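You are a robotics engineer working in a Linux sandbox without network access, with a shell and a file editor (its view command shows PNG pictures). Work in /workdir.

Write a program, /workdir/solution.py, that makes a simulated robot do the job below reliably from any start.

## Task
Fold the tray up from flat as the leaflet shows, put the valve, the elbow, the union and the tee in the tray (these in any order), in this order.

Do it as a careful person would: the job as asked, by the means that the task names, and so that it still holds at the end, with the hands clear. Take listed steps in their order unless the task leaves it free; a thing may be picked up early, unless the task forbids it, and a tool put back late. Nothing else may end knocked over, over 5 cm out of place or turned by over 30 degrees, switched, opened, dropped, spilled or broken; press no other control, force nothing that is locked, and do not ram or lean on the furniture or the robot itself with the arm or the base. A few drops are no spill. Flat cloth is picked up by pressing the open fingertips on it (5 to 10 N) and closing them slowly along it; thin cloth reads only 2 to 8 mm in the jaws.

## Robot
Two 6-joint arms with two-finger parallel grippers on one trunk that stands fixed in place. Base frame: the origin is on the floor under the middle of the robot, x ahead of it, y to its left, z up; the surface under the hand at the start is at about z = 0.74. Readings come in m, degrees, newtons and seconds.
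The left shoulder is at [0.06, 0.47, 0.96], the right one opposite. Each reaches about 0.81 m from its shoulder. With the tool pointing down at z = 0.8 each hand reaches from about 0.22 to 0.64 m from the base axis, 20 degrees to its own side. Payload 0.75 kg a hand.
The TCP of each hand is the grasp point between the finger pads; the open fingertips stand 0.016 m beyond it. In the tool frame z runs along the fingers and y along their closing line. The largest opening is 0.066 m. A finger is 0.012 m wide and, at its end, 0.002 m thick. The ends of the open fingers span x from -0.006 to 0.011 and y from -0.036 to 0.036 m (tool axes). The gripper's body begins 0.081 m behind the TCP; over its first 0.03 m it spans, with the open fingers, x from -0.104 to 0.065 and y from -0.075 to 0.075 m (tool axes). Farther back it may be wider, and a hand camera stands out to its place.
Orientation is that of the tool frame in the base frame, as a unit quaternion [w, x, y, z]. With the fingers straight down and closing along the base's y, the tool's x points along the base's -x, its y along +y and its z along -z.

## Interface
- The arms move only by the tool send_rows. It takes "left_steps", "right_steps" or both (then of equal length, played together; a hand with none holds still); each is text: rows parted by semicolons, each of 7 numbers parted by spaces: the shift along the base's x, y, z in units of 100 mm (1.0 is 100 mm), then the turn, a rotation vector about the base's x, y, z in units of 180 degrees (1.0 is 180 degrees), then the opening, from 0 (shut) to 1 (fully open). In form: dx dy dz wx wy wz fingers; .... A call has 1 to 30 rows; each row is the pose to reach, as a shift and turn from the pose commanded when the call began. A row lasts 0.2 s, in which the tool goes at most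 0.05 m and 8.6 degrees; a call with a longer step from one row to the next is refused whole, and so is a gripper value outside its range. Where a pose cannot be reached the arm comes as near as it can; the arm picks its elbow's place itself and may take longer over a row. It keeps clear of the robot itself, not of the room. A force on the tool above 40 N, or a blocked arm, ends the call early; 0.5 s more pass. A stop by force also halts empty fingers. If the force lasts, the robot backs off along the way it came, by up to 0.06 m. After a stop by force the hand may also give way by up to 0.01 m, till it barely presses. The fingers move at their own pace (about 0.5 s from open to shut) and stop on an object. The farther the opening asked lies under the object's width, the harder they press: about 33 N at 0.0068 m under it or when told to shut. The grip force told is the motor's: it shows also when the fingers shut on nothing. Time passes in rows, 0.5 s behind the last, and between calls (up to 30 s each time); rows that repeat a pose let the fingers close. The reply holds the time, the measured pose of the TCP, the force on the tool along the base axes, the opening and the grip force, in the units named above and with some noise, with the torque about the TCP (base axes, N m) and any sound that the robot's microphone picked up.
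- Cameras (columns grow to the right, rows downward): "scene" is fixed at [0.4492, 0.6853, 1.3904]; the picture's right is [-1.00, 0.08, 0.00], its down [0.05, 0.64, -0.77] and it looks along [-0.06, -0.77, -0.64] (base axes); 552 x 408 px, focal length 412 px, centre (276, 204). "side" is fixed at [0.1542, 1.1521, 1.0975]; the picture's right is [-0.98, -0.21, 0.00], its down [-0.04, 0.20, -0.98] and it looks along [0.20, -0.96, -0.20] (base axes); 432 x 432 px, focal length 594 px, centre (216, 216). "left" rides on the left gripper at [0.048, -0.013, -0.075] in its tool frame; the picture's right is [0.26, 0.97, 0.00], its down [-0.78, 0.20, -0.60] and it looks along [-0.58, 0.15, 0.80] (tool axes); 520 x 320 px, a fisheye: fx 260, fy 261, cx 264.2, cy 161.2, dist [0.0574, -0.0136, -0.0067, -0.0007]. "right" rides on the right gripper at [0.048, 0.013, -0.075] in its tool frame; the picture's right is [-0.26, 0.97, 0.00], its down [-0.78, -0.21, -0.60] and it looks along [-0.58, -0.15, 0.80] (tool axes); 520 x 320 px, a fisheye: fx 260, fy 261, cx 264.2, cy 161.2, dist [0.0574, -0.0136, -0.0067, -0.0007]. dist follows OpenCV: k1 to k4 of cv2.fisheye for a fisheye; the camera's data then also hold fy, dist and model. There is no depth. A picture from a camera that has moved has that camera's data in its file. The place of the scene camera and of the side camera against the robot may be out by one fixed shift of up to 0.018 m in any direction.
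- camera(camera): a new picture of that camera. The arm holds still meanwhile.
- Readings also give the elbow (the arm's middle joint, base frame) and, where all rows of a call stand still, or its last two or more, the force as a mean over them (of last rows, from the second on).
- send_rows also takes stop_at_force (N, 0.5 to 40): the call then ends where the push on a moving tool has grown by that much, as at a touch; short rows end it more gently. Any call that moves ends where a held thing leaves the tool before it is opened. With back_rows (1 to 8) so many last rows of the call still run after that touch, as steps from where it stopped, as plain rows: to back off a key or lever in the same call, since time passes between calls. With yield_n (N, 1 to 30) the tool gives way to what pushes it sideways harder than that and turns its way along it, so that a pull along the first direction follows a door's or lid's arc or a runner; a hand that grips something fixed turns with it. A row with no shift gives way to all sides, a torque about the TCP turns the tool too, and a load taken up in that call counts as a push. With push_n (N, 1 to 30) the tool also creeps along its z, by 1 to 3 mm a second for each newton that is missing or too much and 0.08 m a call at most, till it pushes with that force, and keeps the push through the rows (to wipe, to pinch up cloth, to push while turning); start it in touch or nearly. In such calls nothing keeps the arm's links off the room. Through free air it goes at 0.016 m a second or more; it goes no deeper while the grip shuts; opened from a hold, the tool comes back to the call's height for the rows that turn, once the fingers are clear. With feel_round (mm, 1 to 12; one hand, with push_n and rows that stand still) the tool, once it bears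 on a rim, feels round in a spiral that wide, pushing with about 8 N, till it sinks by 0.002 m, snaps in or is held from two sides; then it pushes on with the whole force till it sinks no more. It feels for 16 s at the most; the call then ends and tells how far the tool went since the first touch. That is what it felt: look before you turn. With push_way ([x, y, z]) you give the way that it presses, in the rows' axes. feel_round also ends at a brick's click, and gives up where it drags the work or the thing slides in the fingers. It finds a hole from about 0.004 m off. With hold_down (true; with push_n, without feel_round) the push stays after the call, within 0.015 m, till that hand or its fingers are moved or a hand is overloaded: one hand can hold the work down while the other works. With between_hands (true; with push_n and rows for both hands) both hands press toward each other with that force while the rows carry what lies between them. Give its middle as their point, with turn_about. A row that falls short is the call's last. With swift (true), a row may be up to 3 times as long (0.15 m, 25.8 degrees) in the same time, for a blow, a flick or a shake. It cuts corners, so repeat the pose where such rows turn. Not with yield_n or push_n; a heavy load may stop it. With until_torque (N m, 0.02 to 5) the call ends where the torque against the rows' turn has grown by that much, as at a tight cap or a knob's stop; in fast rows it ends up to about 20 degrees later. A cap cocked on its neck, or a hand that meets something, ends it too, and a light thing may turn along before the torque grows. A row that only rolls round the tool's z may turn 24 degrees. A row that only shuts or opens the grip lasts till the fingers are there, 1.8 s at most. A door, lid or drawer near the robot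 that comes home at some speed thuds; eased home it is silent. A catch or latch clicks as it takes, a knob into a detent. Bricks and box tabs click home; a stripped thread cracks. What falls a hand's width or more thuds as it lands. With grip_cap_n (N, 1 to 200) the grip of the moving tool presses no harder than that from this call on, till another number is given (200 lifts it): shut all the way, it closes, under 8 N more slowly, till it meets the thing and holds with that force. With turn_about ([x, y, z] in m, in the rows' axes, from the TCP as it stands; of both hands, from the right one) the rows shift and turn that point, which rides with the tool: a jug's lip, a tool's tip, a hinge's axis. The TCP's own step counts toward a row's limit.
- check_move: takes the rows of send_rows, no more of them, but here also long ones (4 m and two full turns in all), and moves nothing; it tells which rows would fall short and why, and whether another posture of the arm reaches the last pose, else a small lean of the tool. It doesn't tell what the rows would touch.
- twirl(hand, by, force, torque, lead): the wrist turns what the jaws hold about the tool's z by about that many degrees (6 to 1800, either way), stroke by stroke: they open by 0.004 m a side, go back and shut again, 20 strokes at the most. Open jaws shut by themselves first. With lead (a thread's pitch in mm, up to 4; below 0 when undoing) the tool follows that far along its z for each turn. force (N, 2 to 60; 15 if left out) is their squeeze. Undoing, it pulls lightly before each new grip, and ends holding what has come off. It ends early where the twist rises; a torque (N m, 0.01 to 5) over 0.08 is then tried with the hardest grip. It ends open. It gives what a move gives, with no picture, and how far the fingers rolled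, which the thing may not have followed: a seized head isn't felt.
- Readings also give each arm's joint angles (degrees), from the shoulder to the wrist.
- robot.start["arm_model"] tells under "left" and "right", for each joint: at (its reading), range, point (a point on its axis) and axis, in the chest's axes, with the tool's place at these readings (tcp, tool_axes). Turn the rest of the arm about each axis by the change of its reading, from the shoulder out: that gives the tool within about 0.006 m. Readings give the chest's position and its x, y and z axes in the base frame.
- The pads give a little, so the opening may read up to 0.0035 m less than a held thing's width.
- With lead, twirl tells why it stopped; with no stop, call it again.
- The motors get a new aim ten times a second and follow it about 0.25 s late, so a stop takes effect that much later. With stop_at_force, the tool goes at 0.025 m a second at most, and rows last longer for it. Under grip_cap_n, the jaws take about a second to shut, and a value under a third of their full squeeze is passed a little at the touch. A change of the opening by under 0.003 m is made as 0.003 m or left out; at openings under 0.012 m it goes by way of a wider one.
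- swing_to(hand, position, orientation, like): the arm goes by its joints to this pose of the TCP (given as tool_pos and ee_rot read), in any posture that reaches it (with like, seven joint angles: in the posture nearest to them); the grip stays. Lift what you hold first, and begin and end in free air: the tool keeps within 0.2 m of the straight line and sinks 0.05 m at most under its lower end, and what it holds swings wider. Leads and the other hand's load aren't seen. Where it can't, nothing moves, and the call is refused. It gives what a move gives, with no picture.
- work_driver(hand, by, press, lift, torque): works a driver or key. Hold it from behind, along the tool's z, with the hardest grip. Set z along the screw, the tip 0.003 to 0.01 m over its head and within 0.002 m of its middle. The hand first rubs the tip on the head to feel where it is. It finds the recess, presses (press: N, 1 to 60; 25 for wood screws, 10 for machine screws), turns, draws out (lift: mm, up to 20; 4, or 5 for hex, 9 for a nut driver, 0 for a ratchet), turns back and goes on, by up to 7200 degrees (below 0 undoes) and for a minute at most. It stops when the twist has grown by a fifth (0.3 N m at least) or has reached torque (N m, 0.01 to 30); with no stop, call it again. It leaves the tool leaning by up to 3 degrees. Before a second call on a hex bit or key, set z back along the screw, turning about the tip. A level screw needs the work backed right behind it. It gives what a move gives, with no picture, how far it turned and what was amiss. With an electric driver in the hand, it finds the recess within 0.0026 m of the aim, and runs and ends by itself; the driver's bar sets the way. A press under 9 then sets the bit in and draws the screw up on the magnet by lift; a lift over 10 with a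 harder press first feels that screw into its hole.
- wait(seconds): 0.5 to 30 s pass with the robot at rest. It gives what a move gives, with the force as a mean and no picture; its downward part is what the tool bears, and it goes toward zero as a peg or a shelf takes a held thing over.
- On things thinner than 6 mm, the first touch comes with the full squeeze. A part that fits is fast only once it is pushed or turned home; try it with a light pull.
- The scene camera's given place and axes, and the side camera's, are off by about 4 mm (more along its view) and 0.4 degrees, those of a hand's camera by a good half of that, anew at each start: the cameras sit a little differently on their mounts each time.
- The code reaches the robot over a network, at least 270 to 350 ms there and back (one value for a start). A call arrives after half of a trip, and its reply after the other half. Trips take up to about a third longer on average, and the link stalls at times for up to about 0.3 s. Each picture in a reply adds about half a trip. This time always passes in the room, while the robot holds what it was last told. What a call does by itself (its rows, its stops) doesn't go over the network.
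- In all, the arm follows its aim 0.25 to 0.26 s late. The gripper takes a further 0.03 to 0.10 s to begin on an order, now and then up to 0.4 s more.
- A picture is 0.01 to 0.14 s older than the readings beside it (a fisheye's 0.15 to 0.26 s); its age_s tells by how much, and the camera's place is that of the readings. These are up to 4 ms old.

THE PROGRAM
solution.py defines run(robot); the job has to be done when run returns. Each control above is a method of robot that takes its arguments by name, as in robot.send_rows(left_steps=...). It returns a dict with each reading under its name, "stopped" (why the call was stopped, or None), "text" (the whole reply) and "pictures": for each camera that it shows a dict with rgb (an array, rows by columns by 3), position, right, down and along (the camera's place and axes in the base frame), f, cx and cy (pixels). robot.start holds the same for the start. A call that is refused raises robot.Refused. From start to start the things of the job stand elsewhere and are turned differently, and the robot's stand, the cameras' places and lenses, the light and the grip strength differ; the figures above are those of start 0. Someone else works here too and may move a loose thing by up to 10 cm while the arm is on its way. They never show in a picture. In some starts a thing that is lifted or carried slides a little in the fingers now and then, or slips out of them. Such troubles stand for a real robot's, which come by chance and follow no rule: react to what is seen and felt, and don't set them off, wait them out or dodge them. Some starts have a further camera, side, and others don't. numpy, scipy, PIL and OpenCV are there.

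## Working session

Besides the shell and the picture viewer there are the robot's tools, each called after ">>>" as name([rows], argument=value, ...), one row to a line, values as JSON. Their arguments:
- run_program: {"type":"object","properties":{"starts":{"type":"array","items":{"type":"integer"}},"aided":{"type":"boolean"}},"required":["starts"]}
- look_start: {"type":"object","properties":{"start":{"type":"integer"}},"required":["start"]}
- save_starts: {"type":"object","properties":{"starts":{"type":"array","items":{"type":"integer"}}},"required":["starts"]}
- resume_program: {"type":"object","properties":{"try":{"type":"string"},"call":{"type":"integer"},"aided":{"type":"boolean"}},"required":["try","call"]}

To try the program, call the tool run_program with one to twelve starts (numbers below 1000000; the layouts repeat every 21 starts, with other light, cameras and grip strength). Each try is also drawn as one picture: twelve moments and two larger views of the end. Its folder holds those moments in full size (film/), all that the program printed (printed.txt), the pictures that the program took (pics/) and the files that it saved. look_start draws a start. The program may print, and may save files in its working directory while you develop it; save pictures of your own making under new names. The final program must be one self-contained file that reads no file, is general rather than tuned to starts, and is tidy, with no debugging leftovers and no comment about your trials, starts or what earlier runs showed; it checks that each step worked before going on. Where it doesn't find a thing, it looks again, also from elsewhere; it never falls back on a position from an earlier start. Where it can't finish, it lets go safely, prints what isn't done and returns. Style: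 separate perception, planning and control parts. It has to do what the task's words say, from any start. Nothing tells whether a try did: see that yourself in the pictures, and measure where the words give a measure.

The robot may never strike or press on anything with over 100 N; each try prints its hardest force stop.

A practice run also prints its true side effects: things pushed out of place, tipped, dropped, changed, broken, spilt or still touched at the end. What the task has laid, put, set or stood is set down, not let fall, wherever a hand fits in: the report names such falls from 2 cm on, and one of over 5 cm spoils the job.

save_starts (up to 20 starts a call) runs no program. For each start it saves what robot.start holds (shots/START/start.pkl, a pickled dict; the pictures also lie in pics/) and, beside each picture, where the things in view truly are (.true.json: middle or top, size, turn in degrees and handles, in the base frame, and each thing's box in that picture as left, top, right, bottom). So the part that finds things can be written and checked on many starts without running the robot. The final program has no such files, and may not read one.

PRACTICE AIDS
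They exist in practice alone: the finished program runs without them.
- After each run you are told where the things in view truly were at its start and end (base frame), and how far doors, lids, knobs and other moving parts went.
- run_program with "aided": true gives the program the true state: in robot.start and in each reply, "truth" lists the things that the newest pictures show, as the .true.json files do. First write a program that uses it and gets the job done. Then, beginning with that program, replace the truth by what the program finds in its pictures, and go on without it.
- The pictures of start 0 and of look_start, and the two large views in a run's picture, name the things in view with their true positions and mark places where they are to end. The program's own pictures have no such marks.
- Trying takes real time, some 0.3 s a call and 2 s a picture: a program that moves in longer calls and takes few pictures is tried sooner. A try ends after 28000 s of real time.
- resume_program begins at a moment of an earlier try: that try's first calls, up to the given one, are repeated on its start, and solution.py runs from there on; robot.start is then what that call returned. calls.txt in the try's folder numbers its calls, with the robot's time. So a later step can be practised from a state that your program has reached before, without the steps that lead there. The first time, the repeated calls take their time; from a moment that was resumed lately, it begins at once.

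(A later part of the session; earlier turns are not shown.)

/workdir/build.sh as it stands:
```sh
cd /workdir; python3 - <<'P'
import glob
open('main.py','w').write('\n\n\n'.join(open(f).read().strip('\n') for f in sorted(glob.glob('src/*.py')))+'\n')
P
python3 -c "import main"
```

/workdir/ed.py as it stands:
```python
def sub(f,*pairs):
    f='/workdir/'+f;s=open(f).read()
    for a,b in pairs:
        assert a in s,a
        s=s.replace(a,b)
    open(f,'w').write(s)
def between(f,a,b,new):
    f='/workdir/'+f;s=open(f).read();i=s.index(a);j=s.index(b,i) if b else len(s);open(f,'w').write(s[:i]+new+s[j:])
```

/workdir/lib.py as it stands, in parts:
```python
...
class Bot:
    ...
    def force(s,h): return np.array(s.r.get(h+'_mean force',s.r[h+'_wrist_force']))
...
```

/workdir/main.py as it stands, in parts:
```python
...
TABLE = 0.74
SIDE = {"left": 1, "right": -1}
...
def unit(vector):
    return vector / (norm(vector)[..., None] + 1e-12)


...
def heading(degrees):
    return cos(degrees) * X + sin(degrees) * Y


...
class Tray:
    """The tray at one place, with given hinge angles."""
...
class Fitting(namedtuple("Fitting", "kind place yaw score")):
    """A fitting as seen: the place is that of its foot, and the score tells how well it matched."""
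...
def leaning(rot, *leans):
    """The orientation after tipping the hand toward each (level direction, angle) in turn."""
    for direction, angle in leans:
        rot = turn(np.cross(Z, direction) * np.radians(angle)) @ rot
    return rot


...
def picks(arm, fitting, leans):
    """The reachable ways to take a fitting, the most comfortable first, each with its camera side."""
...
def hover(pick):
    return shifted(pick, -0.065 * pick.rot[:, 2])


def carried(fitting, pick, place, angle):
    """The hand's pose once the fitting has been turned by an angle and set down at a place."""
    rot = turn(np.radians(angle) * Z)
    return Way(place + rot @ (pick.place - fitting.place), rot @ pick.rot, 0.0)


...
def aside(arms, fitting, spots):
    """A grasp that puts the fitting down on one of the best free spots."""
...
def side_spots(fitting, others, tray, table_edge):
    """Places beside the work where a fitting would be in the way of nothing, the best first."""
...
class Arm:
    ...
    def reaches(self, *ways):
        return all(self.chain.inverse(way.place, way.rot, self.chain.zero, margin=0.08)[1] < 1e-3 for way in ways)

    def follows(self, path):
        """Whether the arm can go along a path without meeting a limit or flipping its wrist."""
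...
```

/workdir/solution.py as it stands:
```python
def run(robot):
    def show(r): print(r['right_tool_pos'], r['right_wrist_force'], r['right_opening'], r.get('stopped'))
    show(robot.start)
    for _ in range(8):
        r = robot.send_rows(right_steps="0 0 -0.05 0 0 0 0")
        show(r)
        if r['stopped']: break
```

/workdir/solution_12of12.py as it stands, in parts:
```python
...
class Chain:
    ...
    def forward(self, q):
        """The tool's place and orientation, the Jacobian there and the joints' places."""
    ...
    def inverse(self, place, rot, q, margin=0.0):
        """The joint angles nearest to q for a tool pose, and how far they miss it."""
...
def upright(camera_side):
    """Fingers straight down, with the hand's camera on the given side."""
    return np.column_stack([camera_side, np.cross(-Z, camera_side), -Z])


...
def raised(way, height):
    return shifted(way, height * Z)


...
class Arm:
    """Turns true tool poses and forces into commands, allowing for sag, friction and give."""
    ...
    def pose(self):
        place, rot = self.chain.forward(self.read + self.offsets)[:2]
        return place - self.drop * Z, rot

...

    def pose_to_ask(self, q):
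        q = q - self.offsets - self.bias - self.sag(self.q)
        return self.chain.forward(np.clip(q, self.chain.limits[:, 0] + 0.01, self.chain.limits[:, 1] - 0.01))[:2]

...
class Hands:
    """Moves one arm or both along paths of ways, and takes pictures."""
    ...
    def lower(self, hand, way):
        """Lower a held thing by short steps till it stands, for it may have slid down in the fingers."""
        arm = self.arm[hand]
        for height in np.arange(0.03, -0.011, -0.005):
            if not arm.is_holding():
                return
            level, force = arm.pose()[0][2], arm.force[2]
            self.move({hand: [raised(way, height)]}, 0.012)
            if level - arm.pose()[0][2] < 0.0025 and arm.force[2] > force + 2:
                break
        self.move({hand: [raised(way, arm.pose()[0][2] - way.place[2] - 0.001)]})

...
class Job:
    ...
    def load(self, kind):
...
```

```bash
cd /workdir && python3 - <<'E'
from ed import *
sub('src/4_control.py',
('''    def pose_to_ask(self, q):''','''    def stiffness(self):
        """How fast the force grows when the tool is pushed down on something, in newtons per metre."""
        shifts = self.chain.forward(self.q)[2][:3]
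        return np.linalg.inv((shifts * self.GIVE) @ shifts.T)[2, 2]

    def pose_to_ask(self, q):'''),
('''        for height in np.arange(0.03, -0.011, -0.005):
''','''        self.move({hand: [raised(way, 0.03)]}, 0.012)
        step = np.clip(12 / arm.stiffness(), 0.002, 0.005)
        for height in np.arange(0.03 - step, -0.011, -step):
'''),
('''            if level - arm.pose()[0][2] < 0.0025 and arm.force[2] > force + 2:
''','''            sunk, borne = level - arm.pose()[0][2], arm.force[2] - force
            if borne > (2 if sunk < step / 2 else 10):
'''))
E
sh build.sh; python3 - <<'E'
import pickle,numpy as np,main as M
s=pickle.load(open('shots/0/start.pkl','rb'))
a=M.Arm('right',s)
for p in [(.28,-.41),(.29,-.5),(.29,-.33),(.35,-.4),(.42,-.4),(.5,-.4),(.4,-.04),(.46,.03)]:
    a.q,m=a.chain.inverse(np.r_[p,.76],M.upright(-M.X),a.chain.zero)
    print(p,round(m,4),'K N/mm',round(a.stiffness()/1000,2),'step mm',round(1000*np.clip(12/a.stiffness(),.002,.005),1))
E
cat >> exp.py <<'E'
def trace():
    lo=M.Hands.lower;mv=M.Hands.move
    def lower(self,hand,way):
        a=self.arm[hand];out=[];m0=M.Hands.move
        def move(s,p,*x,**k):
            m0(s,p,*x,**k);out.append('%.1f/%.0f'%(1e3*(a.pose()[0][2]-way.place[2]),a.force[2]))
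        M.Hands.move=move
        try: lo(self,hand,way)
        finally: M.Hands.move=m0;print('>> lower',hand,np.round(way.place[:2],2),*out)
    M.Hands.lower=lower
    return False
E
sh dev.sh "last=1,verbose=__import__('exp').trace()"
```

```text
(0.28, -0.41) 0.0 K N/mm 6.22 step mm 2.0
(0.29, -0.5) 0.0 K N/mm 6.02 step mm 2.0
(0.29, -0.33) 0.0 K N/mm 4.5 step mm 2.7
(0.35, -0.4) 0.0 K N/mm 3.69 step mm 3.2
(0.42, -0.4) 0.0 K N/mm 2.48 step mm 4.8
(0.5, -0.4) 0.0 K N/mm 1.72 step mm 5.0
(0.4, -0.04) 0.0 K N/mm 1.19 step mm 5.0
(0.46, 0.03) 0.1379 K N/mm 0.74 step mm 5.0
```

>>> run_program(starts=[119,107], aided=true)

```text
start 119: the program ran to its end; ended at 159 s after 96 calls; force stops 0; side effects: none; picture: runs/076_start119/film.png
truly, at the start (base frame, m): tray middle [0.513, -0.035, 0.741], turned 95.0 degrees; valve middle [0.275, -0.095, 0.763], turned 62.0 degrees; tray inside top [0.509, -0.035, 0.743], turned 95.0 degrees; elbow middle [0.647, -0.405, 0.752], turned -150.0 degrees; union middle [0.529, 0.269, 0.761], turned 129.0 degrees; tee middle [0.353, -0.315, 0.752], turned -171.0 degrees; tray left back ear middle [0.426, -0.18, 0.741], turned to 0.0 degrees (shut 90.0, open 0.0); tray left wall top middle [0.528, -0.204, 0.741], turned to 0.0 degrees (shut 90.0, open 0.0); tray left inner wall middle [0.531, -0.236, 0.741], turned to 0.0 degrees (shut 90.0, open 0.0); tray left outer wall middle [0.525, -0.172, 0.741], turned to 0.0 degrees (shut 90.0, open 0.0); tray back wall middle [0.413, -0.044, 0.741], turned to 0.0 degrees (shut 90.0, open 0.0); tray right back ear middle [0.402, 0.093, 0.741], turned to 0.0 degrees (shut 90.0, open 0.0); tray right outer wall middle [0.501, 0.102, 0.741], turned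 to 0.0 degrees (shut 90.0, open 0.0); tray left front ear middle [0.624, -0.163, 0.741], turned to 0.0 degrees (shut 90.0, open 0.0); tray right wall top middle [0.498, 0.134, 0.741], turned to 0.0 degrees (shut 90.0, open 0.0); tray right inner wall middle [0.495, 0.166, 0.741], turned to 0.0 degrees (shut 90.0, open 0.0)
truly, at the end (base frame, m): tray middle [0.513, -0.035, 0.741], turned 95.0 degrees; valve middle [0.461, -0.368, 0.763], turned 63.0 degrees; tray inside top [0.509, -0.035, 0.743], turned 95.0 degrees; elbow middle [0.647, -0.405, 0.752], turned -150.0 degrees; union middle [0.471, 0.368, 0.761], turned 134.0 degrees; tee middle [0.302, -0.349, 0.752], turned -171.0 degrees; tray left back ear middle [0.426, -0.18, 0.741], turned to 0.0 degrees (shut 90.0, open 0.0); tray left inner wall middle [0.531, -0.236, 0.741], turned to 0.0 degrees (shut 90.0, open 0.0); tray left wall top middle [0.528, -0.204, 0.741], turned to 0.0 degrees (shut 90.0, open 0.0); tray left outer wall middle [0.525, -0.172, 0.741], turned to 0.0 degrees (shut 90.0, open 0.0); tray back wall middle [0.413, -0.044, 0.741], turned to 0.0 degrees (shut 90.0, open 0.0); tray right inner wall middle [0.495, 0.166, 0.741], turned to 0.0 degrees (shut 90.0, open 0.0); tray right wall top middle [0.498, 0.134, 0.741], turned to 0.0 degrees (shut 90.0, open 0.0); tray left front ear middle [0.624, -0.163, 0.741], turned to 0.0 degrees (shut 90.0, open 0.0); tray right back ear middle [0.402, 0.093, 0.741], turned to 0.0 degrees (shut 90.0, open 0.0); tray right outer wall middle [0.501, 0.102, 0.741], turned to 0.0 degrees (shut 90.0, open 0.0)
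truly, parts that move: tray left back ear turns from 90 (shut) to 0 (open) degrees: 0 at the start, 0 to 0 on the way, 0 at the end; tray left wall top turns from 90 (shut) to 0 (open) degrees: 0 at the start, 0 to 0 on the way, 0 at the end; tray left inner wall turns from 90 (shut) to 0 (open) degrees: 0 at the start, 0 to 0 on the way, 0 at the end; tray left outer wall turns from 90 (shut) to 0 (open) degrees: 0 at the start, 0 to 0 on the way, 0 at the end; tray back wall turns from 90 (shut) to 0 (open) degrees: 0 at the start, 0 to 0 on the way, 0 at the end; tray right back ear turns from 90 (shut) to 0 (open) degrees: 0 at the start, 0 to 0 on the way, 0 at the end; tray right outer wall turns from 90 (shut) to 0 (open) degrees: 0 at the start, 0 to 0 on the way, 0 at the end; tray left front ear turns from 90 (shut) to 0 (open) degrees: 0 at the start, 0 to 0 on the way, 0 at the end

start 107: the program ran to its end; ended at 169 s after 100 calls; force stops 0; side effects: none; picture: runs/076_start107/film.png
truly, at the start (base frame, m): tray middle [0.385, 0.141, 0.741], turned -104.0 degrees; valve middle [0.298, 0.373, 0.763], turned 86.0 degrees; tray inside top [0.389, 0.14, 0.743], turned -104.0 degrees; elbow middle [0.528, -0.099, 0.752], turned -163.0 degrees; union middle [0.361, 0.44, 0.761], turned 0.0 degrees; tee middle [0.4, -0.205, 0.752], turned -149.0 degrees; tray right front ear middle [0.256, 0.031, 0.741], turned to 0.0 degrees (shut 90.0, open 0.0); tray right wall top middle [0.345, -0.024, 0.741], turned to 0.0 degrees (shut 90.0, open 0.0); tray right inner wall middle [0.338, -0.055, 0.741], turned to 0.0 degrees (shut 90.0, open 0.0); tray right outer wall middle [0.353, 0.007, 0.741], turned to 0.0 degrees (shut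 90.0, open 0.0); tray left wall top middle [0.425, 0.306, 0.741], turned to 0.0 degrees (shut 90.0, open 0.0); tray left outer wall middle [0.418, 0.275, 0.741], turned to 0.0 degrees (shut 90.0, open 0.0); tray left inner wall middle [0.433, 0.337, 0.741], turned to 0.0 degrees (shut 90.0, open 0.0); tray left front ear middle [0.321, 0.298, 0.741], turned to 0.0 degrees (shut 90.0, open 0.0); tray left back ear middle [0.514, 0.251, 0.741], turned to 0.0 degrees (shut 90.0, open 0.0); tray right back ear middle [0.449, -0.016, 0.741], turned to 0.0 degrees (shut 90.0, open 0.0)
truly, at the end (base frame, m): tray middle [0.385, 0.141, 0.741], turned -104.0 degrees; valve middle [0.466, 0.466, 0.763], turned 88.0 degrees; tray inside top [0.389, 0.14, 0.743], turned -104.0 degrees; elbow middle [0.46, -0.373, 0.752], turned -162.0 degrees; union middle [0.344, 0.489, 0.761], turned 0.0 degrees; tee middle [0.283, -0.335, 0.752], turned -149.0 degrees; tray left inner wall middle [0.433, 0.337, 0.741], turned to 0.0 degrees (shut 90.0, open 0.0); tray left wall top middle [0.425, 0.306, 0.741], turned to 0.0 degrees (shut 90.0, open 0.0); tray left outer wall middle [0.418, 0.275, 0.741], turned to 0.0 degrees (shut 90.0, open 0.0); tray left front ear middle [0.321, 0.298, 0.741], turned to 0.0 degrees (shut 90.0, open 0.0); tray right inner wall middle [0.338, -0.055, 0.741], turned to 0.0 degrees (shut 90.0, open 0.0); tray left back ear middle [0.514, 0.251, 0.741], turned to 0.0 degrees (shut 90.0, open 0.0); tray right wall top middle [0.345, -0.024, 0.741], turned to 0.0 degrees (shut 90.0, open 0.0); tray right outer wall middle [0.353, 0.007, 0.741], turned to 0.0 degrees (shut 90.0, open 0.0); tray front wall middle [0.287, 0.165, 0.741], turned to 0.0 degrees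 (shut 90.0, open 0.0); tray right back ear middle [0.449, -0.016, 0.741], turned to 0.0 degrees (shut 90.0, open 0.0)
truly, parts that move: tray right front ear turns from 90 (shut) to 0 (open) degrees: 0 at the start, 0 to 0 on the way, 0 at the end; tray right wall top turns from 90 (shut) to 0 (open) degrees: 0 at the start, 0 to 0 on the way, 0 at the end; tray right inner wall turns from 90 (shut) to 0 (open) degrees: 0 at the start, 0 to 0 on the way, 0 at the end; tray right outer wall turns from 90 (shut) to 0 (open) degrees: 0 at the start, 0 to 0 on the way, 0 at the end; tray left wall top turns from 90 (shut) to 0 (open) degrees: 0 at the start, 0 to 0 on the way, 0 at the end; tray left outer wall turns from 90 (shut) to 0 (open) degrees: 0 at the start, 0 to 0 on the way, 0 at the end; tray left inner wall turns from 90 (shut) to 0 (open) degrees: 0 at the start, 0 to 0 on the way, 0 at the end; tray left front ear turns from 90 (shut) to 0 (open) degrees: 0 at the start, 0 to 0 on the way, 0 at the end
```

```bash
cd /workdir && grep -h ">> lower" runs/076*/log.txt; sh build.sh; cp main.py solution.py; awk 'length>120' solution.py | wc -l; grep -n "open(\|import harness\|truth\|pickle" solution.py
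```

```text
>> lower left [0.47 0.47] 28.0/-0 22.8/-1 17.8/-1 13.1/-1 7.5/0 3.0/1 -0.2/6 -0.7/17 -0.5/4
>> lower left [0.35 0.49] 28.5/-1 25.3/0 22.2/-0 19.5/-1 16.1/-2 12.7/-1 9.2/-0 6.1/-0 2.5/-1 -0.9/-0 -1.6/13 -1.5/2
>> lower right [ 0.48 -0.37] 28.7/0 23.1/0 17.8/0 12.3/1 7.5/1 2.3/1 -0.5/6 -0.8/16 -0.7/0
>> lower right [ 0.29 -0.33] 30.4/0 26.9/1 23.6/1 20.9/1 17.3/0 14.3/0 12.1/1 10.0/0 6.6/1 3.4/0 0.4/1 -2.4/4 -3.2/14 -3.4/12
>> lower right [ 0.47 -0.37] 27.7/-0 22.8/0 17.5/-1 12.6/-2 7.2/-0 1.9/-1 -2.0/2 -2.3/12 -2.5/1
>> lower left [0.47 0.37] 28.8/-1 23.5/-1 18.5/-1 13.8/-1 9.0/-1 4.2/-2 -0.6/3 -0.8/12 -0.5/-1
>> lower right [ 0.31 -0.35] 28.1/1 25.9/1 22.8/1 19.2/1 16.0/0 13.2/1 9.8/0 7.1/1 4.3/1 1.1/-0 -1.8/0 -3.1/7 -3.2/16
0
```

```bash
cd /workdir; cmp main.py solution.py && echo same
```

```text
same
```

>>> run_program(starts=[120,121,122,123,124])

```text
start 120: the program ran to its end; ended at 1193 s after 500 calls; force stops 0; side effects: none; picture: runs/077_start120/film.png
truly, at the start (base frame, m): tray middle [0.412, 0.031, 0.741], turned -102.0 degrees; valve middle [0.31, 0.335, 0.763], turned -121.0 degrees; tray inside top [0.416, 0.03, 0.743], turned -102.0 degrees; elbow middle [0.349, -0.275, 0.752], turned 46.0 degrees; union middle [0.571, 0.056, 0.761], turned 147.0 degrees; tee middle [0.562, -0.31, 0.752], turned -40.0 degrees; tray left front ear middle [0.344, 0.186, 0.741], turned to 0.0 degrees (shut 90.0, open 0.0); tray front wall middle [0.314, 0.052, 0.741], turned to 0.0 degrees (shut 90.0, open 0.0); tray right inner wall middle [0.37, -0.166, 0.741], turned to 0.0 degrees (shut 90.0, open 0.0); tray right wall top middle [0.377, -0.135, 0.741], turned to 0.0 degrees (shut 90.0, open 0.0); tray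 right front ear middle [0.286, -0.082, 0.741], turned to 0.0 degrees (shut 90.0, open 0.0); tray left outer wall middle [0.441, 0.166, 0.741], turned to 0.0 degrees (shut 90.0, open 0.0); tray right outer wall middle [0.383, -0.103, 0.741], turned to 0.0 degrees (shut 90.0, open 0.0); tray left wall top middle [0.448, 0.197, 0.741], turned to 0.0 degrees (shut 90.0, open 0.0); tray left inner wall middle [0.454, 0.228, 0.741], turned to 0.0 degrees (shut 90.0, open 0.0); tray right back ear middle [0.481, -0.124, 0.741], turned to 0.0 degrees (shut 90.0, open 0.0)
truly, at the end (base frame, m): tray middle [0.415, 0.001, 0.741], turned -73.0 degrees; valve middle [0.438, 0.056, 0.766], turned -164.0 degrees; tray inside top [0.419, 0.002, 0.743], turned -73.0 degrees; elbow middle [0.467, -0.032, 0.755], turned 21.0 degrees; union middle [0.615, -0.021, 0.761], turned 147.0 degrees; tee middle [0.402, -0.05, 0.755], turned 16.0 degrees; tray left wall top middle [0.384, 0.101, 0.8], turned to 90.4 degrees (shut 90.0, open 0.0); tray right wall top middle [0.446, -0.1, 0.799], turned to 90.7 degrees (shut 90.0, open 0.0); tray left outer wall middle [0.383, 0.104, 0.771], turned to 89.5 degrees (shut 90.0, open 0.0); tray right outer wall middle [0.447, -0.103, 0.771], turned to 89.5 degrees (shut 90.0, open 0.0); tray left inner wall middle [0.385, 0.097, 0.771], turned to 88.9 degrees (shut 90.0, open 0.0); tray right inner wall middle [0.445, -0.096, 0.771], turned to 88.6 degrees (shut 90.0, open 0.0); tray left back ear middle [0.421, 0.113, 0.77], turned to 89.6 degrees (shut 90.0, open 0.0); tray left front ear middle [0.346, 0.089, 0.77], turned to 89.6 degrees (shut 90.0, open 0.0); tray right back ear middle [0.484, -0.088, 0.77], turned to 89.6 degrees (shut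 90.0, open 0.0); tray right front ear middle [0.408, -0.112, 0.77], turned to 89.6 degrees (shut 90.0, open 0.0)
truly, parts that move: tray left front ear turns from 90 (shut) to 0 (open) degrees: 0 at the start, -72.6 to 135.1 on the way, 89.6 at the end; tray front wall turns from 90 (shut) to 0 (open) degrees: 0 at the start, 0 to 159.4 on the way, 89.4 at the end; tray right inner wall turns from 90 (shut) to 0 (open) degrees: 0 at the start, 0 to 108.8 on the way, 88.6 at the end; tray right wall top turns from 90 (shut) to 0 (open) degrees: 0 at the start, -1.8 to 98.9 on the way, 90.7 at the end; tray right front ear turns from 90 (shut) to 0 (open) degrees: 0 at the start, -72.6 to 129.8 on the way, 89.6 at the end; tray left outer wall turns from 90 (shut) to 0 (open) degrees: 0 at the start, 0 to 90.8 on the way, 89.5 at the end; tray right outer wall turns from 90 (shut) to 0 (open) degrees: 0 at the start, -0.1 to 90.4 on the way, 89.5 at the end; tray left wall top turns from 90 (shut) to 0 (open) degrees: 0 at the start, -0.4 to 98.2 on the way, 90.4 at the end
Setback: the union is out of reach.
Setback: the union is out of reach.
Setback: the union is out of reach.
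Passing over: the union stays in the way.
Setback: the union is out of reach.
Setback: the union is out of reach.
Setback: the union is out of reach.
Passing over: the union stays in the way.
Setback: the union is out of reach.
Setback: the union is out of reach.
Setback: the union is out of reach.
Setback: the union is out of reach.
Setback: the union is out of reach.
Passing over: the union could not be put into the tray.
Setback: the union is out of reach.
Setback: the union is out of reach.
Setback: the union is out of reach.
Setback: the union is out of reach.
Setback: the union is out of reach.
Passing over: the union could not be put into the tray.
Not done: the union is not in the tray.

start 121: the program ran to its end; ended at 1148 s after 465 calls; force stops 0; side effects: none; picture: runs/077_start121/film.png
truly, at the start (base frame, m): tray middle [0.483, 0.057, 0.741], turned 99.0 degrees; valve middle [0.587, 0.277, 0.763], turned -88.0 degrees; tray inside top [0.479, 0.057, 0.743], turned 99.0 degrees; elbow middle [0.39, -0.262, 0.752], turned 51.0 degrees; union middle [0.456, 0.322, 0.761], turned 34.0 degrees; tee middle [0.521, -0.244, 0.752], turned 56.0 degrees; tray left back ear middle [0.406, -0.094, 0.741], turned to 0.0 degrees (shut 90.0, open 0.0); tray back wall middle [0.383, 0.042, 0.741], turned to 0.0 degrees (shut 90.0, open 0.0); tray left outer wall middle [0.504, -0.079, 0.741], turned to 0.0 degrees (shut 90.0, open 0.0); tray left wall top middle [0.509, -0.11, 0.741], turned to 0.0 degrees (shut 90.0, open 0.0); tray left inner wall middle [0.514, -0.142, 0.741], turned to 0.0 degrees (shut 90.0, open 0.0); tray right back ear middle [0.364, 0.177, 0.741], turned to 0.0 degrees (shut 90.0, open 0.0); tray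 right outer wall middle [0.462, 0.193, 0.741], turned to 0.0 degrees (shut 90.0, open 0.0); tray right wall top middle [0.457, 0.225, 0.741], turned to 0.0 degrees (shut 90.0, open 0.0); tray right inner wall middle [0.452, 0.257, 0.741], turned to 0.0 degrees (shut 90.0, open 0.0); tray left front ear middle [0.602, -0.063, 0.741], turned to 0.0 degrees (shut 90.0, open 0.0)
truly, at the end (base frame, m): tray middle [0.421, 0.019, 0.741], turned 101.0 degrees; valve middle [0.449, 0.066, 0.766], turned 11.0 degrees; tray inside top [0.417, 0.018, 0.743], turned 101.0 degrees; elbow middle [0.465, -0.018, 0.755], turned 98.0 degrees; union middle [0.379, 0.051, 0.764], turned 58.0 degrees; tee middle [0.403, -0.03, 0.755], turned 9.0 degrees; tray right wall top middle [0.4, 0.122, 0.8], turned to 87.3 degrees (shut 90.0, open 0.0); tray left wall top middle [0.441, -0.085, 0.799], turned to 90.9 degrees (shut 90.0, open 0.0); tray right outer wall middle [0.4, 0.125, 0.771], turned to 89.5 degrees (shut 90.0, open 0.0); tray left outer wall middle [0.442, -0.088, 0.771], turned to 89.5 degrees (shut 90.0, open 0.0); tray right inner wall middle [0.401, 0.118, 0.771], turned to 92.0 degrees (shut 90.0, open 0.0); tray right front ear middle [0.439, 0.13, 0.77], turned to 89.6 degrees (shut 90.0, open 0.0); tray left inner wall middle [0.441, -0.081, 0.771], turned to 88.4 degrees (shut 90.0, open 0.0); tray left front ear middle [0.48, -0.077, 0.77], turned to 89.6 degrees (shut 90.0, open 0.0); tray right back ear middle [0.362, 0.114, 0.77], turned to 89.6 degrees (shut 90.0, open 0.0); tray left back ear middle [0.403, -0.092, 0.77], turned to 89.6 degrees (shut 90.0, open 0.0)
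truly, parts that move: tray left back ear turns from 90 (shut) to 0 (open) degrees: 0 at the start, -66.2 to 132.6 on the way, 89.6 at the end; tray back wall turns from 90 (shut) to 0 (open) degrees: 0 at the start, 0 to 157.2 on the way, 89.4 at the end; tray left outer wall turns from 90 (shut) to 0 (open) degrees: 0 at the start, 0 to 90.4 on the way, 89.5 at the end; tray left wall top turns from 90 (shut) to 0 (open) degrees: 0 at the start, -1.4 to 99.2 on the way, 90.9 at the end; tray left inner wall turns from 90 (shut) to 0 (open) degrees: 0 at the start, 0 to 109.1 on the way, 88.4 at the end; tray right back ear turns from 90 (shut) to 0 (open) degrees: 0 at the start, -66.2 to 128.5 on the way, 89.6 at the end; tray right outer wall turns from 90 (shut) to 0 (open) degrees: 0 at the start, 0 to 91 on the way, 89.5 at the end; tray right wall top turns from 90 (shut) to 0 (open) degrees: 0 at the start, -0.6 to 98.9 on the way, 87.3 at the end
The tray is folded up and holds all four fittings.

start 122: the program ran to its end; ended at 1110 s after 441 calls; force stops 0; side effects: none; picture: runs/077_start122/film.png
truly, at the start (base frame, m): tray middle [0.391, 0.021, 0.741], turned -140.0 degrees; valve middle [0.539, 0.38, 0.763], turned -24.0 degrees; tray inside top [0.393, 0.018, 0.743], turned -140.0 degrees; elbow middle [0.604, -0.142, 0.752], turned 99.0 degrees; union middle [0.359, 0.438, 0.761], turned 34.0 degrees; tee middle [0.319, -0.213, 0.752], turned 22.0 degrees; tray left front ear middle [0.433, 0.185, 0.741], turned to 0.0 degrees (shut 90.0, open 0.0); tray right outer wall middle [0.285, -0.066, 0.741], turned to 0.0 degrees (shut 90.0, open 0.0); tray right wall top middle [0.26, -0.087, 0.741], turned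 to 0.0 degrees (shut 90.0, open 0.0); tray front wall middle [0.327, 0.099, 0.741], turned to 0.0 degrees (shut 90.0, open 0.0); tray right inner wall middle [0.235, -0.107, 0.741], turned to 0.0 degrees (shut 90.0, open 0.0); tray right front ear middle [0.222, 0.011, 0.741], turned to 0.0 degrees (shut 90.0, open 0.0); tray right back ear middle [0.349, -0.143, 0.741], turned to 0.0 degrees (shut 90.0, open 0.0); tray left outer wall middle [0.497, 0.109, 0.741], turned to 0.0 degrees (shut 90.0, open 0.0); tray left wall top middle [0.522, 0.13, 0.741], turned to 0.0 degrees (shut 90.0, open 0.0); tray left inner wall middle [0.546, 0.15, 0.741], turned to 0.0 degrees (shut 90.0, open 0.0)
truly, at the end (base frame, m): tray middle [0.419, 0.003, 0.741], turned -77.0 degrees; valve middle [0.45, 0.054, 0.766], turned 12.0 degrees; tray inside top [0.423, 0.004, 0.743], turned -77.0 degrees; elbow middle [0.462, -0.03, 0.755], turned 97.0 degrees; union middle [0.38, 0.036, 0.764], turned 53.0 degrees; tee middle [0.407, -0.041, 0.762], turned 9.0 degrees; tray left wall top middle [0.395, 0.106, 0.799], turned to 91.0 degrees (shut 90.0, open 0.0); tray right wall top middle [0.444, -0.099, 0.799], turned to 91.2 degrees (shut 90.0, open 0.0); tray left outer wall middle [0.394, 0.109, 0.771], turned to 89.5 degrees (shut 90.0, open 0.0); tray right outer wall middle [0.445, -0.102, 0.771], turned to 89.5 degrees (shut 90.0, open 0.0); tray left inner wall middle [0.396, 0.102, 0.771], turned to 88.3 degrees (shut 90.0, open 0.0); tray right inner wall middle [0.443, -0.095, 0.771], turned to 88.1 degrees (shut 90.0, open 0.0); tray left back ear middle [0.433, 0.115, 0.77], turned to 89.6 degrees (shut 90.0, open 0.0); tray right back ear middle [0.482, -0.09, 0.77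], turned to 89.6 degrees (shut 90.0, open 0.0); tray left front ear middle [0.356, 0.096, 0.77], turned to 89.6 degrees (shut 90.0, open 0.0); tray right front ear middle [0.405, -0.108, 0.77], turned to 89.6 degrees (shut 90.0, open 0.0)
truly, parts that move: tray left front ear turns from 90 (shut) to 0 (open) degrees: 0 at the start, -68.7 to 132.7 on the way, 89.6 at the end; tray right outer wall turns from 90 (shut) to 0 (open) degrees: 0 at the start, 0 to 90.4 on the way, 89.5 at the end; tray right wall top turns from 90 (shut) to 0 (open) degrees: 0 at the start, -1.2 to 99.1 on the way, 91.2 at the end; tray front wall turns from 90 (shut) to 0 (open) degrees: 0 at the start, 0 to 157.9 on the way, 89.4 at the end; tray right inner wall turns from 90 (shut) to 0 (open) degrees: 0 at the start, 0 to 108.7 on the way, 88.1 at the end; tray right front ear turns from 90 (shut) to 0 (open) degrees: 0 at the start, -68.7 to 137.1 on the way, 89.6 at the end; tray right back ear turns from 90 (shut) to 0 (open) degrees: 0 at the start, -70.4 to 127.3 on the way, 89.6 at the end; tray left outer wall turns from 90 (shut) to 0 (open) degrees: 0 at the start, 0 to 92.1 on the way, 89.5 at the end
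The tray is folded up and holds all four fittings.

start 123: the program ran to its end; ended at 1107 s after 433 calls; force stops 0; side effects: none; picture: runs/077_start123/film.png
truly, at the start (base frame, m): tray middle [0.445, 0.061, 0.741], turned 122.0 degrees; valve middle [0.5, 0.338, 0.763], turned -4.0 degrees; tray inside top [0.442, 0.059, 0.743], turned 122.0 degrees; elbow middle [0.302, -0.181, 0.752], turned 168.0 degrees; union middle [0.495, 0.548, 0.761], turned 45.0 degrees; tee middle [0.578, -0.199, 0.752], turned 50.0 degrees; tray right inner wall middle [0.338, 0.231, 0.741], turned to 0.0 degrees (shut 90.0, open 0.0); tray right front ear middle [0.456, 0.23, 0.741], turned to 0.0 degrees (shut 90.0, open 0.0); tray right wall top middle [0.355, 0.204, 0.741], turned to 0.0 degrees (shut 90.0, open 0.0); tray right outer wall middle [0.372, 0.177, 0.741], turned to 0.0 degrees (shut 90.0, open 0.0); tray right back ear middle [0.288, 0.123, 0.741], turned to 0.0 degrees (shut 90.0, open 0.0); tray back wall middle [0.36, 0.007, 0.741], turned to 0.0 degrees (shut 90.0, open 0.0); tray front wall middle [0.53, 0.115, 0.741], turned to 0.0 degrees (shut 90.0, open 0.0); tray left back ear middle [0.435, -0.108, 0.741], turned to 0.0 degrees (shut 90.0, open 0.0); tray left outer wall middle [0.519, -0.055, 0.741], turned to 0.0 degrees (shut 90.0, open 0.0); tray left wall top middle [0.536, -0.083, 0.741], turned to 0.0 degrees (shut 90.0, open 0.0)
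truly, at the end (base frame, m): tray middle [0.413, -0.001, 0.741], turned 112.0 degrees; valve middle [0.435, 0.058, 0.766], turned 21.0 degrees; tray inside top [0.409, -0.003, 0.743], turned 112.0 degrees; elbow middle [0.459, -0.025, 0.755], turned -150.0 degrees; union middle [0.37, 0.031, 0.764], turned 68.0 degrees; tee middle [0.404, -0.048, 0.755], turned 19.0 degrees; tray right wall top middle [0.373, 0.096, 0.8], turned to 90.4 degrees (shut 90.0, open 0.0); tray left wall top middle [0.453, -0.099, 0.799], turned to 94.2 degrees (shut 90.0, open 0.0); tray right outer wall middle [0.372, 0.099, 0.771], turned to 89.5 degrees (shut 90.0, open 0.0); tray left outer wall middle [0.454, -0.102, 0.771], turned to 89.5 degrees (shut 90.0, open 0.0); tray right inner wall middle [0.375, 0.092, 0.771], turned to 88.9 degrees (shut 90.0, open 0.0); tray right front ear middle [0.41, 0.111, 0.77], turned to 89.6 degrees (shut 90.0, open 0.0); tray left inner wall middle [0.451, -0.095, 0.77], turned to 85.0 degrees (shut 90.0, open 0.0); tray right back ear middle [0.337, 0.081, 0.77], turned to 89.6 degrees (shut 90.0, open 0.0); tray left front ear middle [0.49, -0.084, 0.77], turned to 89.6 degrees (shut 90.0, open 0.0); tray left back ear middle [0.416, -0.114, 0.77], turned to 89.6 degrees (shut 90.0, open 0.0)
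truly, parts that move: tray right inner wall turns from 90 (shut) to 0 (open) degrees: 0 at the start, 0 to 110 on the way, 88.9 at the end; tray right front ear turns from 90 (shut) to 0 (open) degrees: 0 at the start, -70.6 to 129 on the way, 89.6 at the end; tray right wall top turns from 90 (shut) to 0 (open) degrees: 0 at the start, -0.5 to 98.5 on the way, 90.4 at the end; tray right outer wall turns from 90 (shut) to 0 (open) degrees: 0 at the start, 0 to 91.4 on the way, 89.5 at the end; tray right back ear turns from 90 (shut) to 0 (open) degrees: 0 at the start, -69.4 to 132.9 on the way, 89.6 at the end; tray back wall turns from 90 (shut) to 0 (open) degrees: 0 at the start, 0 to 158.2 on the way, 89.4 at the end; tray front wall turns from 90 (shut) to 0 (open) degrees: 0 at the start, 0 to 158.6 on the way, 89.4 at the end; tray left back ear turns from 90 (shut) to 0 (open) degrees: 0 at the start, -69.4 to 135.8 on the way, 89.6 at the end
The tray is folded up and holds all four fittings.

start 124: the program ran to its end; ended at 1149 s after 480 calls; force stops 0; side effects: none; picture: runs/077_start124/film.png
truly, at the start (base frame, m): tray middle [0.323, -0.022, 0.741], turned -74.0 degrees; valve middle [0.391, 0.271, 0.763], turned -125.0 degrees; tray inside top [0.326, -0.02, 0.743], turned -74.0 degrees; elbow middle [0.377, -0.303, 0.752], turned -112.0 degrees; union middle [0.312, 0.264, 0.761], turned 11.0 degrees; tee middle [0.289, -0.319, 0.752], turned 22.0 degrees; tray left back ear middle [0.381, 0.137, 0.741], turned to 0.0 degrees (shut 90.0, open 0.0); tray left outer wall middle [0.285, 0.111, 0.741], turned to 0.0 degrees (shut 90.0, open 0.0); tray left wall top middle [0.276, 0.142, 0.741], turned to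 0.0 degrees (shut 90.0, open 0.0); tray left inner wall middle [0.267, 0.173, 0.741], turned to 0.0 degrees (shut 90.0, open 0.0); tray back wall middle [0.419, 0.006, 0.741], turned to 0.0 degrees (shut 90.0, open 0.0); tray left front ear middle [0.19, 0.083, 0.741], turned to 0.0 degrees (shut 90.0, open 0.0); tray right front ear middle [0.264, -0.181, 0.741], turned to 0.0 degrees (shut 90.0, open 0.0); tray right outer wall middle [0.36, -0.154, 0.741], turned to 0.0 degrees (shut 90.0, open 0.0); tray right wall top middle [0.369, -0.185, 0.741], turned to 0.0 degrees (shut 90.0, open 0.0); tray right inner wall middle [0.378, -0.216, 0.741], turned to 0.0 degrees (shut 90.0, open 0.0)
truly, at the end (base frame, m): tray middle [0.411, -0.003, 0.741], turned -72.0 degrees; valve middle [0.432, 0.045, 0.766], turned -162.0 degrees; tray inside top [0.414, -0.001, 0.743], turned -72.0 degrees; elbow middle [0.463, -0.03, 0.755], turned -77.0 degrees; union middle [0.362, 0.026, 0.764], turned 17.0 degrees; tee middle [0.405, -0.055, 0.755], turned 14.0 degrees; tray left wall top middle [0.378, 0.098, 0.799], turned to 90.9 degrees (shut 90.0, open 0.0); tray right wall top middle [0.443, -0.103, 0.8], turned to 89.8 degrees (shut 90.0, open 0.0); tray left outer wall middle [0.377, 0.101, 0.771], turned to 89.5 degrees (shut 90.0, open 0.0); tray left inner wall middle [0.38, 0.094, 0.771], turned to 88.4 degrees (shut 90.0, open 0.0); tray right outer wall middle [0.444, -0.106, 0.771], turned to 89.5 degrees (shut 90.0, open 0.0); tray left front ear middle [0.341, 0.085, 0.77], turned to 89.6 degrees (shut 90.0, open 0.0); tray left back ear middle [0.416, 0.11, 0.77], turned to 89.6 degrees (shut 90.0, open 0.0); tray right inner wall middle [0.442, -0.099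, 0.771], turned to 89.5 degrees (shut 90.0, open 0.0); tray right front ear middle [0.405, -0.115, 0.77], turned to 89.6 degrees (shut 90.0, open 0.0); tray right back ear middle [0.48, -0.091, 0.77], turned to 89.6 degrees (shut 90.0, open 0.0)
truly, parts that move: tray left back ear turns from 90 (shut) to 0 (open) degrees: 0 at the start, -74.5 to 124.9 on the way, 89.6 at the end; tray left outer wall turns from 90 (shut) to 0 (open) degrees: 0 at the start, 0 to 92.1 on the way, 89.5 at the end; tray left wall top turns from 90 (shut) to 0 (open) degrees: 0 at the start, -0.8 to 98 on the way, 90.9 at the end; tray left inner wall turns from 90 (shut) to 0 (open) degrees: 0 at the start, -0.2 to 109.2 on the way, 88.4 at the end; tray back wall turns from 90 (shut) to 0 (open) degrees: 0 at the start, 0 to 159.7 on the way, 89.4 at the end; tray left front ear turns from 90 (shut) to 0 (open) degrees: 0 at the start, -72.8 to 141.9 on the way, 89.6 at the end; tray right front ear turns from 90 (shut) to 0 (open) degrees: 0 at the start, -72.8 to 127.1 on the way, 89.6 at the end; tray right outer wall turns from 90 (shut) to 0 (open) degrees: 0 at the start, -0.1 to 90.4 on the way, 89.5 at the end
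The tray is folded up and holds all four fittings.
```

```bash
cd /workdir
cat > far2.py <<'E'
import pickle,sys,numpy as np,main as M
from main import *
s=pickle.load(open('shots/15/start.pkl','rb'))
arms={n:Arm(n,s) for n in SIDE};tray=Tray(.42,0,15)
def can(kind,x,y,yaw):
    f=Fitting(kind,np.array([x,y,TABLE]),yaw,1)
    spots=side_spots(f,[],tray,.22)
    try: g=aside(arms.values(),f,spots)
    except Trouble: return None
    return round(np.degrees(np.arccos(-g.pick.rot[2,2])))
if __name__=='__main__':
    for kind,yaw in [('union',0),('valve',0),('valve',60),('valve',90),('tee',130),('elbow',20)]:
        print(kind,yaw)
        for y in (0,.05,.12,.25):
            print('  y=%.2f'%y,*['%3s'%(c if (c:=can(kind,x,y,yaw)) is not None else '-') for x in np.arange(.54,.77,.02)])
E
time python3 far2.py; python3 - <<'E'
import cv2,numpy as np
a=cv2.imread('runs/077_start120/film.png')[600:];b=cv2.imread('runs/077_start122/film.png')[600:]
cv2.imwrite('v/e120.png',np.vstack([a,b]))
E
```

```text
union 0
  y=0.00  24  33  41   -   -   -   -   -   -   -   -   -
  y=0.05  24  24  24  33  41   -   -   -   -   -   -   -
  y=0.12  12  12  12  24  24  33  33  41   -   -   -   -
  y=0.25   0   0   0   0  12  12  24  24  33  33   -   -
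valve 0
  y=0.00  33  33  41   -   -   -   -   -   -   -   -   -
  y=0.05  24  24  24  33  41   -   -   -   -   -   -   -
  y=0.12  12  12  24  24  24  33  41   -   -   -   -   -
  y=0.25   0   0   0   0  12  12  24  24  33  41   -   -
valve 60
  y=0.00  33  33  41   -   -   -   -   -   -   -   -   -
  y=0.05  24  24  24  33  41   -   -   -   -   -   -   -
  y=0.12  24  24  24  24  24  33  33  41   -   -   -   -
  y=0.25   0   0   0   0  24  24  24  24  33  41   -   -
valve 90
  y=0.00   -   -   -   -   -   -   -   -   -   -   -   -
  y=0.05  24  24  24   -   -   -   -   -   -   -   -   -
  y=0.12  12  12  24  24  24  33  41  41   -   -   -   -
  y=0.25   0   0   0   0  12  24  24  24  33  41   -   -
tee 130
  y=0.00  33  33  41   -   -   -   -   -   -   -   -   -
  y=0.05  24  24  24  33  41   -   -   -   -   -   -   -
  y=0.12  12  12  12  24  24  33   -   -   -   -   -   -
  y=0.25   0   0   0   0  12  12  24  24  33   -   -   -
elbow 20
  y=0.00  24  33  41   -   -   -   -   -   -   -   -   -
  y=0.05  24  24  24  33  41   -   -   -   -   -   -   -
  y=0.12  12  12  24  24  24  33  33  41   -   -   -   -
  y=0.25   0   0   0   0  12  12  24  24  33  33  41   -
real	1m53.735s
user	1m50.165s
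sys	0m0.207s
```

View /workdir/v/e120.png

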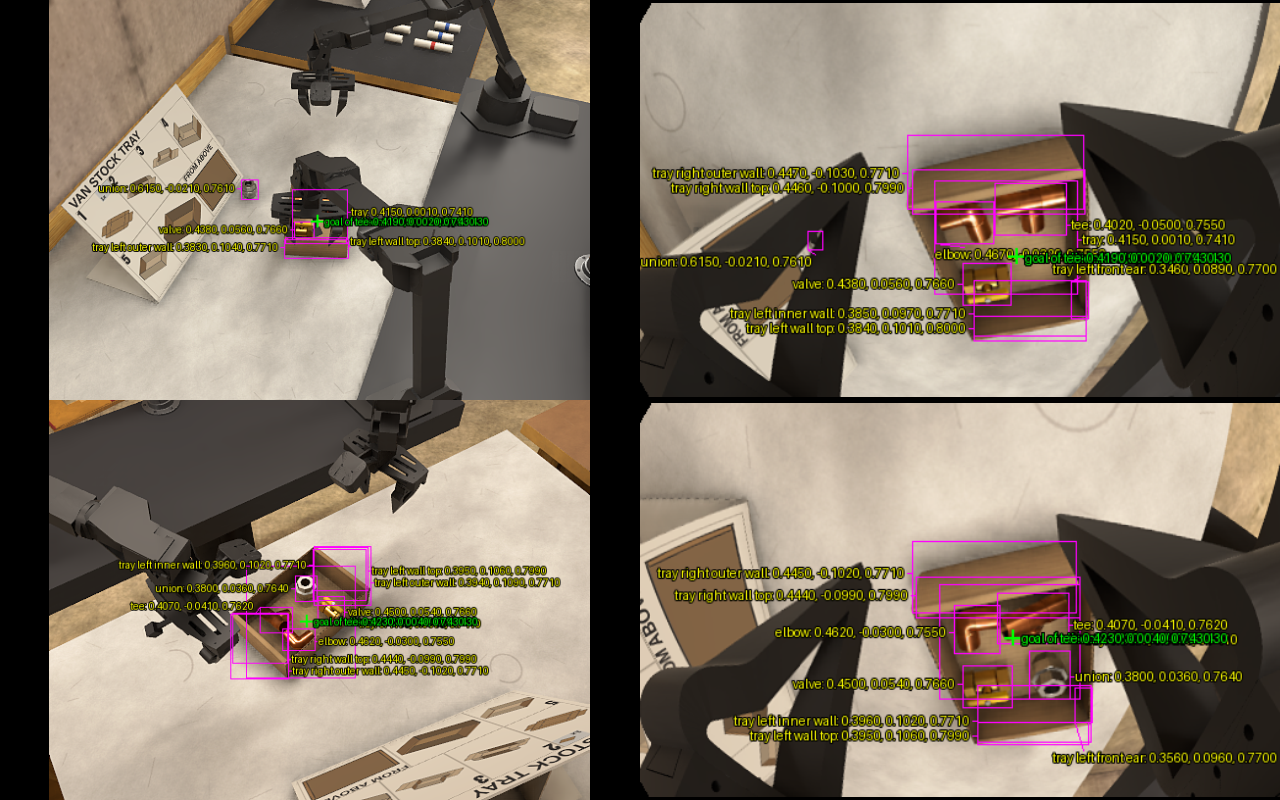

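```bash
cd /workdir && cat > far3.py <<'E'
from far2 import *
a=arms['left'];print('limits',np.degrees(a.chain.limits).round().tolist(),'zero',np.degrees(a.chain.zero).round())
sh=a.chain.points[0]*[1,1,0];d=unit(np.array([.55,-.46,0]));back=-d;ba=np.degrees(np.arctan2(back[1],back[0]))
for rel in (0,45,-45,90,-90):
    o=[]
    for lean in (24,33,41,48,55):
        rot=leaning(upright(heading(ba+rel)),(back,lean));best=[0,0,0]
        for r in np.arange(.62,.79,.005):
            p=Way(sh+r*d+(TABLE+.022)*Z-.008*rot[:,2],rot,1)
            if a.reaches(p):best[0]=r;q=a.chain.inverse(p.place,rot,a.chain.zero)[0]
            if a.reaches(raised(p,.085)):best[1]=r
            if a.follows([hover(p),p]):best[2]=r
        o.append('%d: %.3f/%.3f/%.3f'%(lean,*best))
    print(rel,*o,np.degrees(q).round(),sep='  ')
E
python3 far3.py
```

```text
limits [[-175.0, 175.0], [-104.0, 70.0], [2.0, 178.0], [-175.0, 175.0], [-105.0, 126.0], [-175.0, 175.0]] zero [51. 13. 77.  0. 91. 51.]
0  24: 0.670/0.680/0.670  33: 0.695/0.710/0.695  41: 0.710/0.730/0.715  48: 0.720/0.745/0.725  55: 0.725/0.760/0.730  [40. 65. 56. -0.  4.  0.]
45  24: 0.670/0.680/0.670  33: 0.695/0.710/0.695  41: 0.710/0.730/0.715  48: 0.720/0.745/0.725  55: 0.725/0.760/0.730  [40. 65. 56.  0.  4. 45.]
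-45  24: 0.670/0.680/0.670  33: 0.695/0.710/0.695  41: 0.710/0.730/0.715  48: 0.720/0.745/0.725  55: 0.725/0.760/0.730  [ 40.  65.  56.  -1.   4. -45.]
90  24: 0.670/0.680/0.670  33: 0.695/0.710/0.695  41: 0.710/0.730/0.715  48: 0.720/0.745/0.725  55: 0.725/0.760/0.730  [40. 65. 56.  1.  4. 89.]
-90  24: 0.670/0.680/0.670  33: 0.695/0.710/0.695  41: 0.710/0.730/0.715  48: 0.720/0.745/0.725  55: 0.725/0.760/0.000  [ 40.  65.  56.  -1.   4. -89.]
```

```bash
cd /workdir && cat > far4.py <<'E'
from far2 import *
a=arms['left']
f=Fitting('valve',np.array([.55,0.001,TABLE]),90,1);spots=[p for p in side_spots(f,[],tray,.22) if p[1]>0]
for pick,yaw in picks(a,f,(24,33,41)):
    put=carried(f,pick,spots[0],0)
    print(yaw,round(np.degrees(np.arccos(-pick.rot[2,2]))),spots[0],a.reaches(put))
    path=[hover(pick),pick,raised(pick,TABLE+TIP+CARRY-pick.place[2]),raised(put,CARRY),put]
    for w in path:
        q,m=a.chain.inverse(w.place,w.rot,a.chain.zero);print('   ',np.degrees(q).round(),round(m,4))
sh=a.chain.points[0]*[1,1,0];d=unit(np.array([.55,-.46,0]));back=-d;ba=np.degrees(np.arctan2(back[1],back[0]))
for z in (.013,.022):
  o=[]
  for lean in (24,33,41,48,55):
    rot=leaning(upright(heading(ba)),(back,lean));best=0
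    for r in np.arange(.62,.79,.005):
        if a.chain.inverse(sh+r*d+(TABLE+z)*Z-.008*rot[:,2],rot,a.chain.zero,margin=.02)[1]<1e-3:best=r
    o.append('%d: %.3f'%(lean,best))
  print(z,*o)
E
python3 far4.py
```

```text
90 33 [0.47 0.37 0.74] True
    [ 44.  47.  69.  -0.  30. -46.] 0.0
    [ 44.  61.  53.  -0.  33. -46.] 0.0
    [ 44.  53.  52.  -0.  42. -46.] 0.0
    [   4.   12.  124.   51.   27. -129.] 0.0
    [   4.   28.  125.   89.   20. -170.] 0.0
90 41 [0.47 0.37 0.74] True
    [ 44.  44.  80.  -0.  15. -46.] 0.0
    [ 44.  58.  64.  -0.  18. -46.] 0.0
    [ 44.  48.  64.  -0.  27. -46.] 0.0
    [   1.   12.  129.   76.   27. -156.] 0.0
    [  1.  29. 129. -70. -28. -14.] 0.0
0.013 24: 0.675 33: 0.700 41: 0.715 48: 0.730 55: 0.735
0.022 24: 0.675 33: 0.700 41: 0.720 48: 0.730 55: 0.740
```

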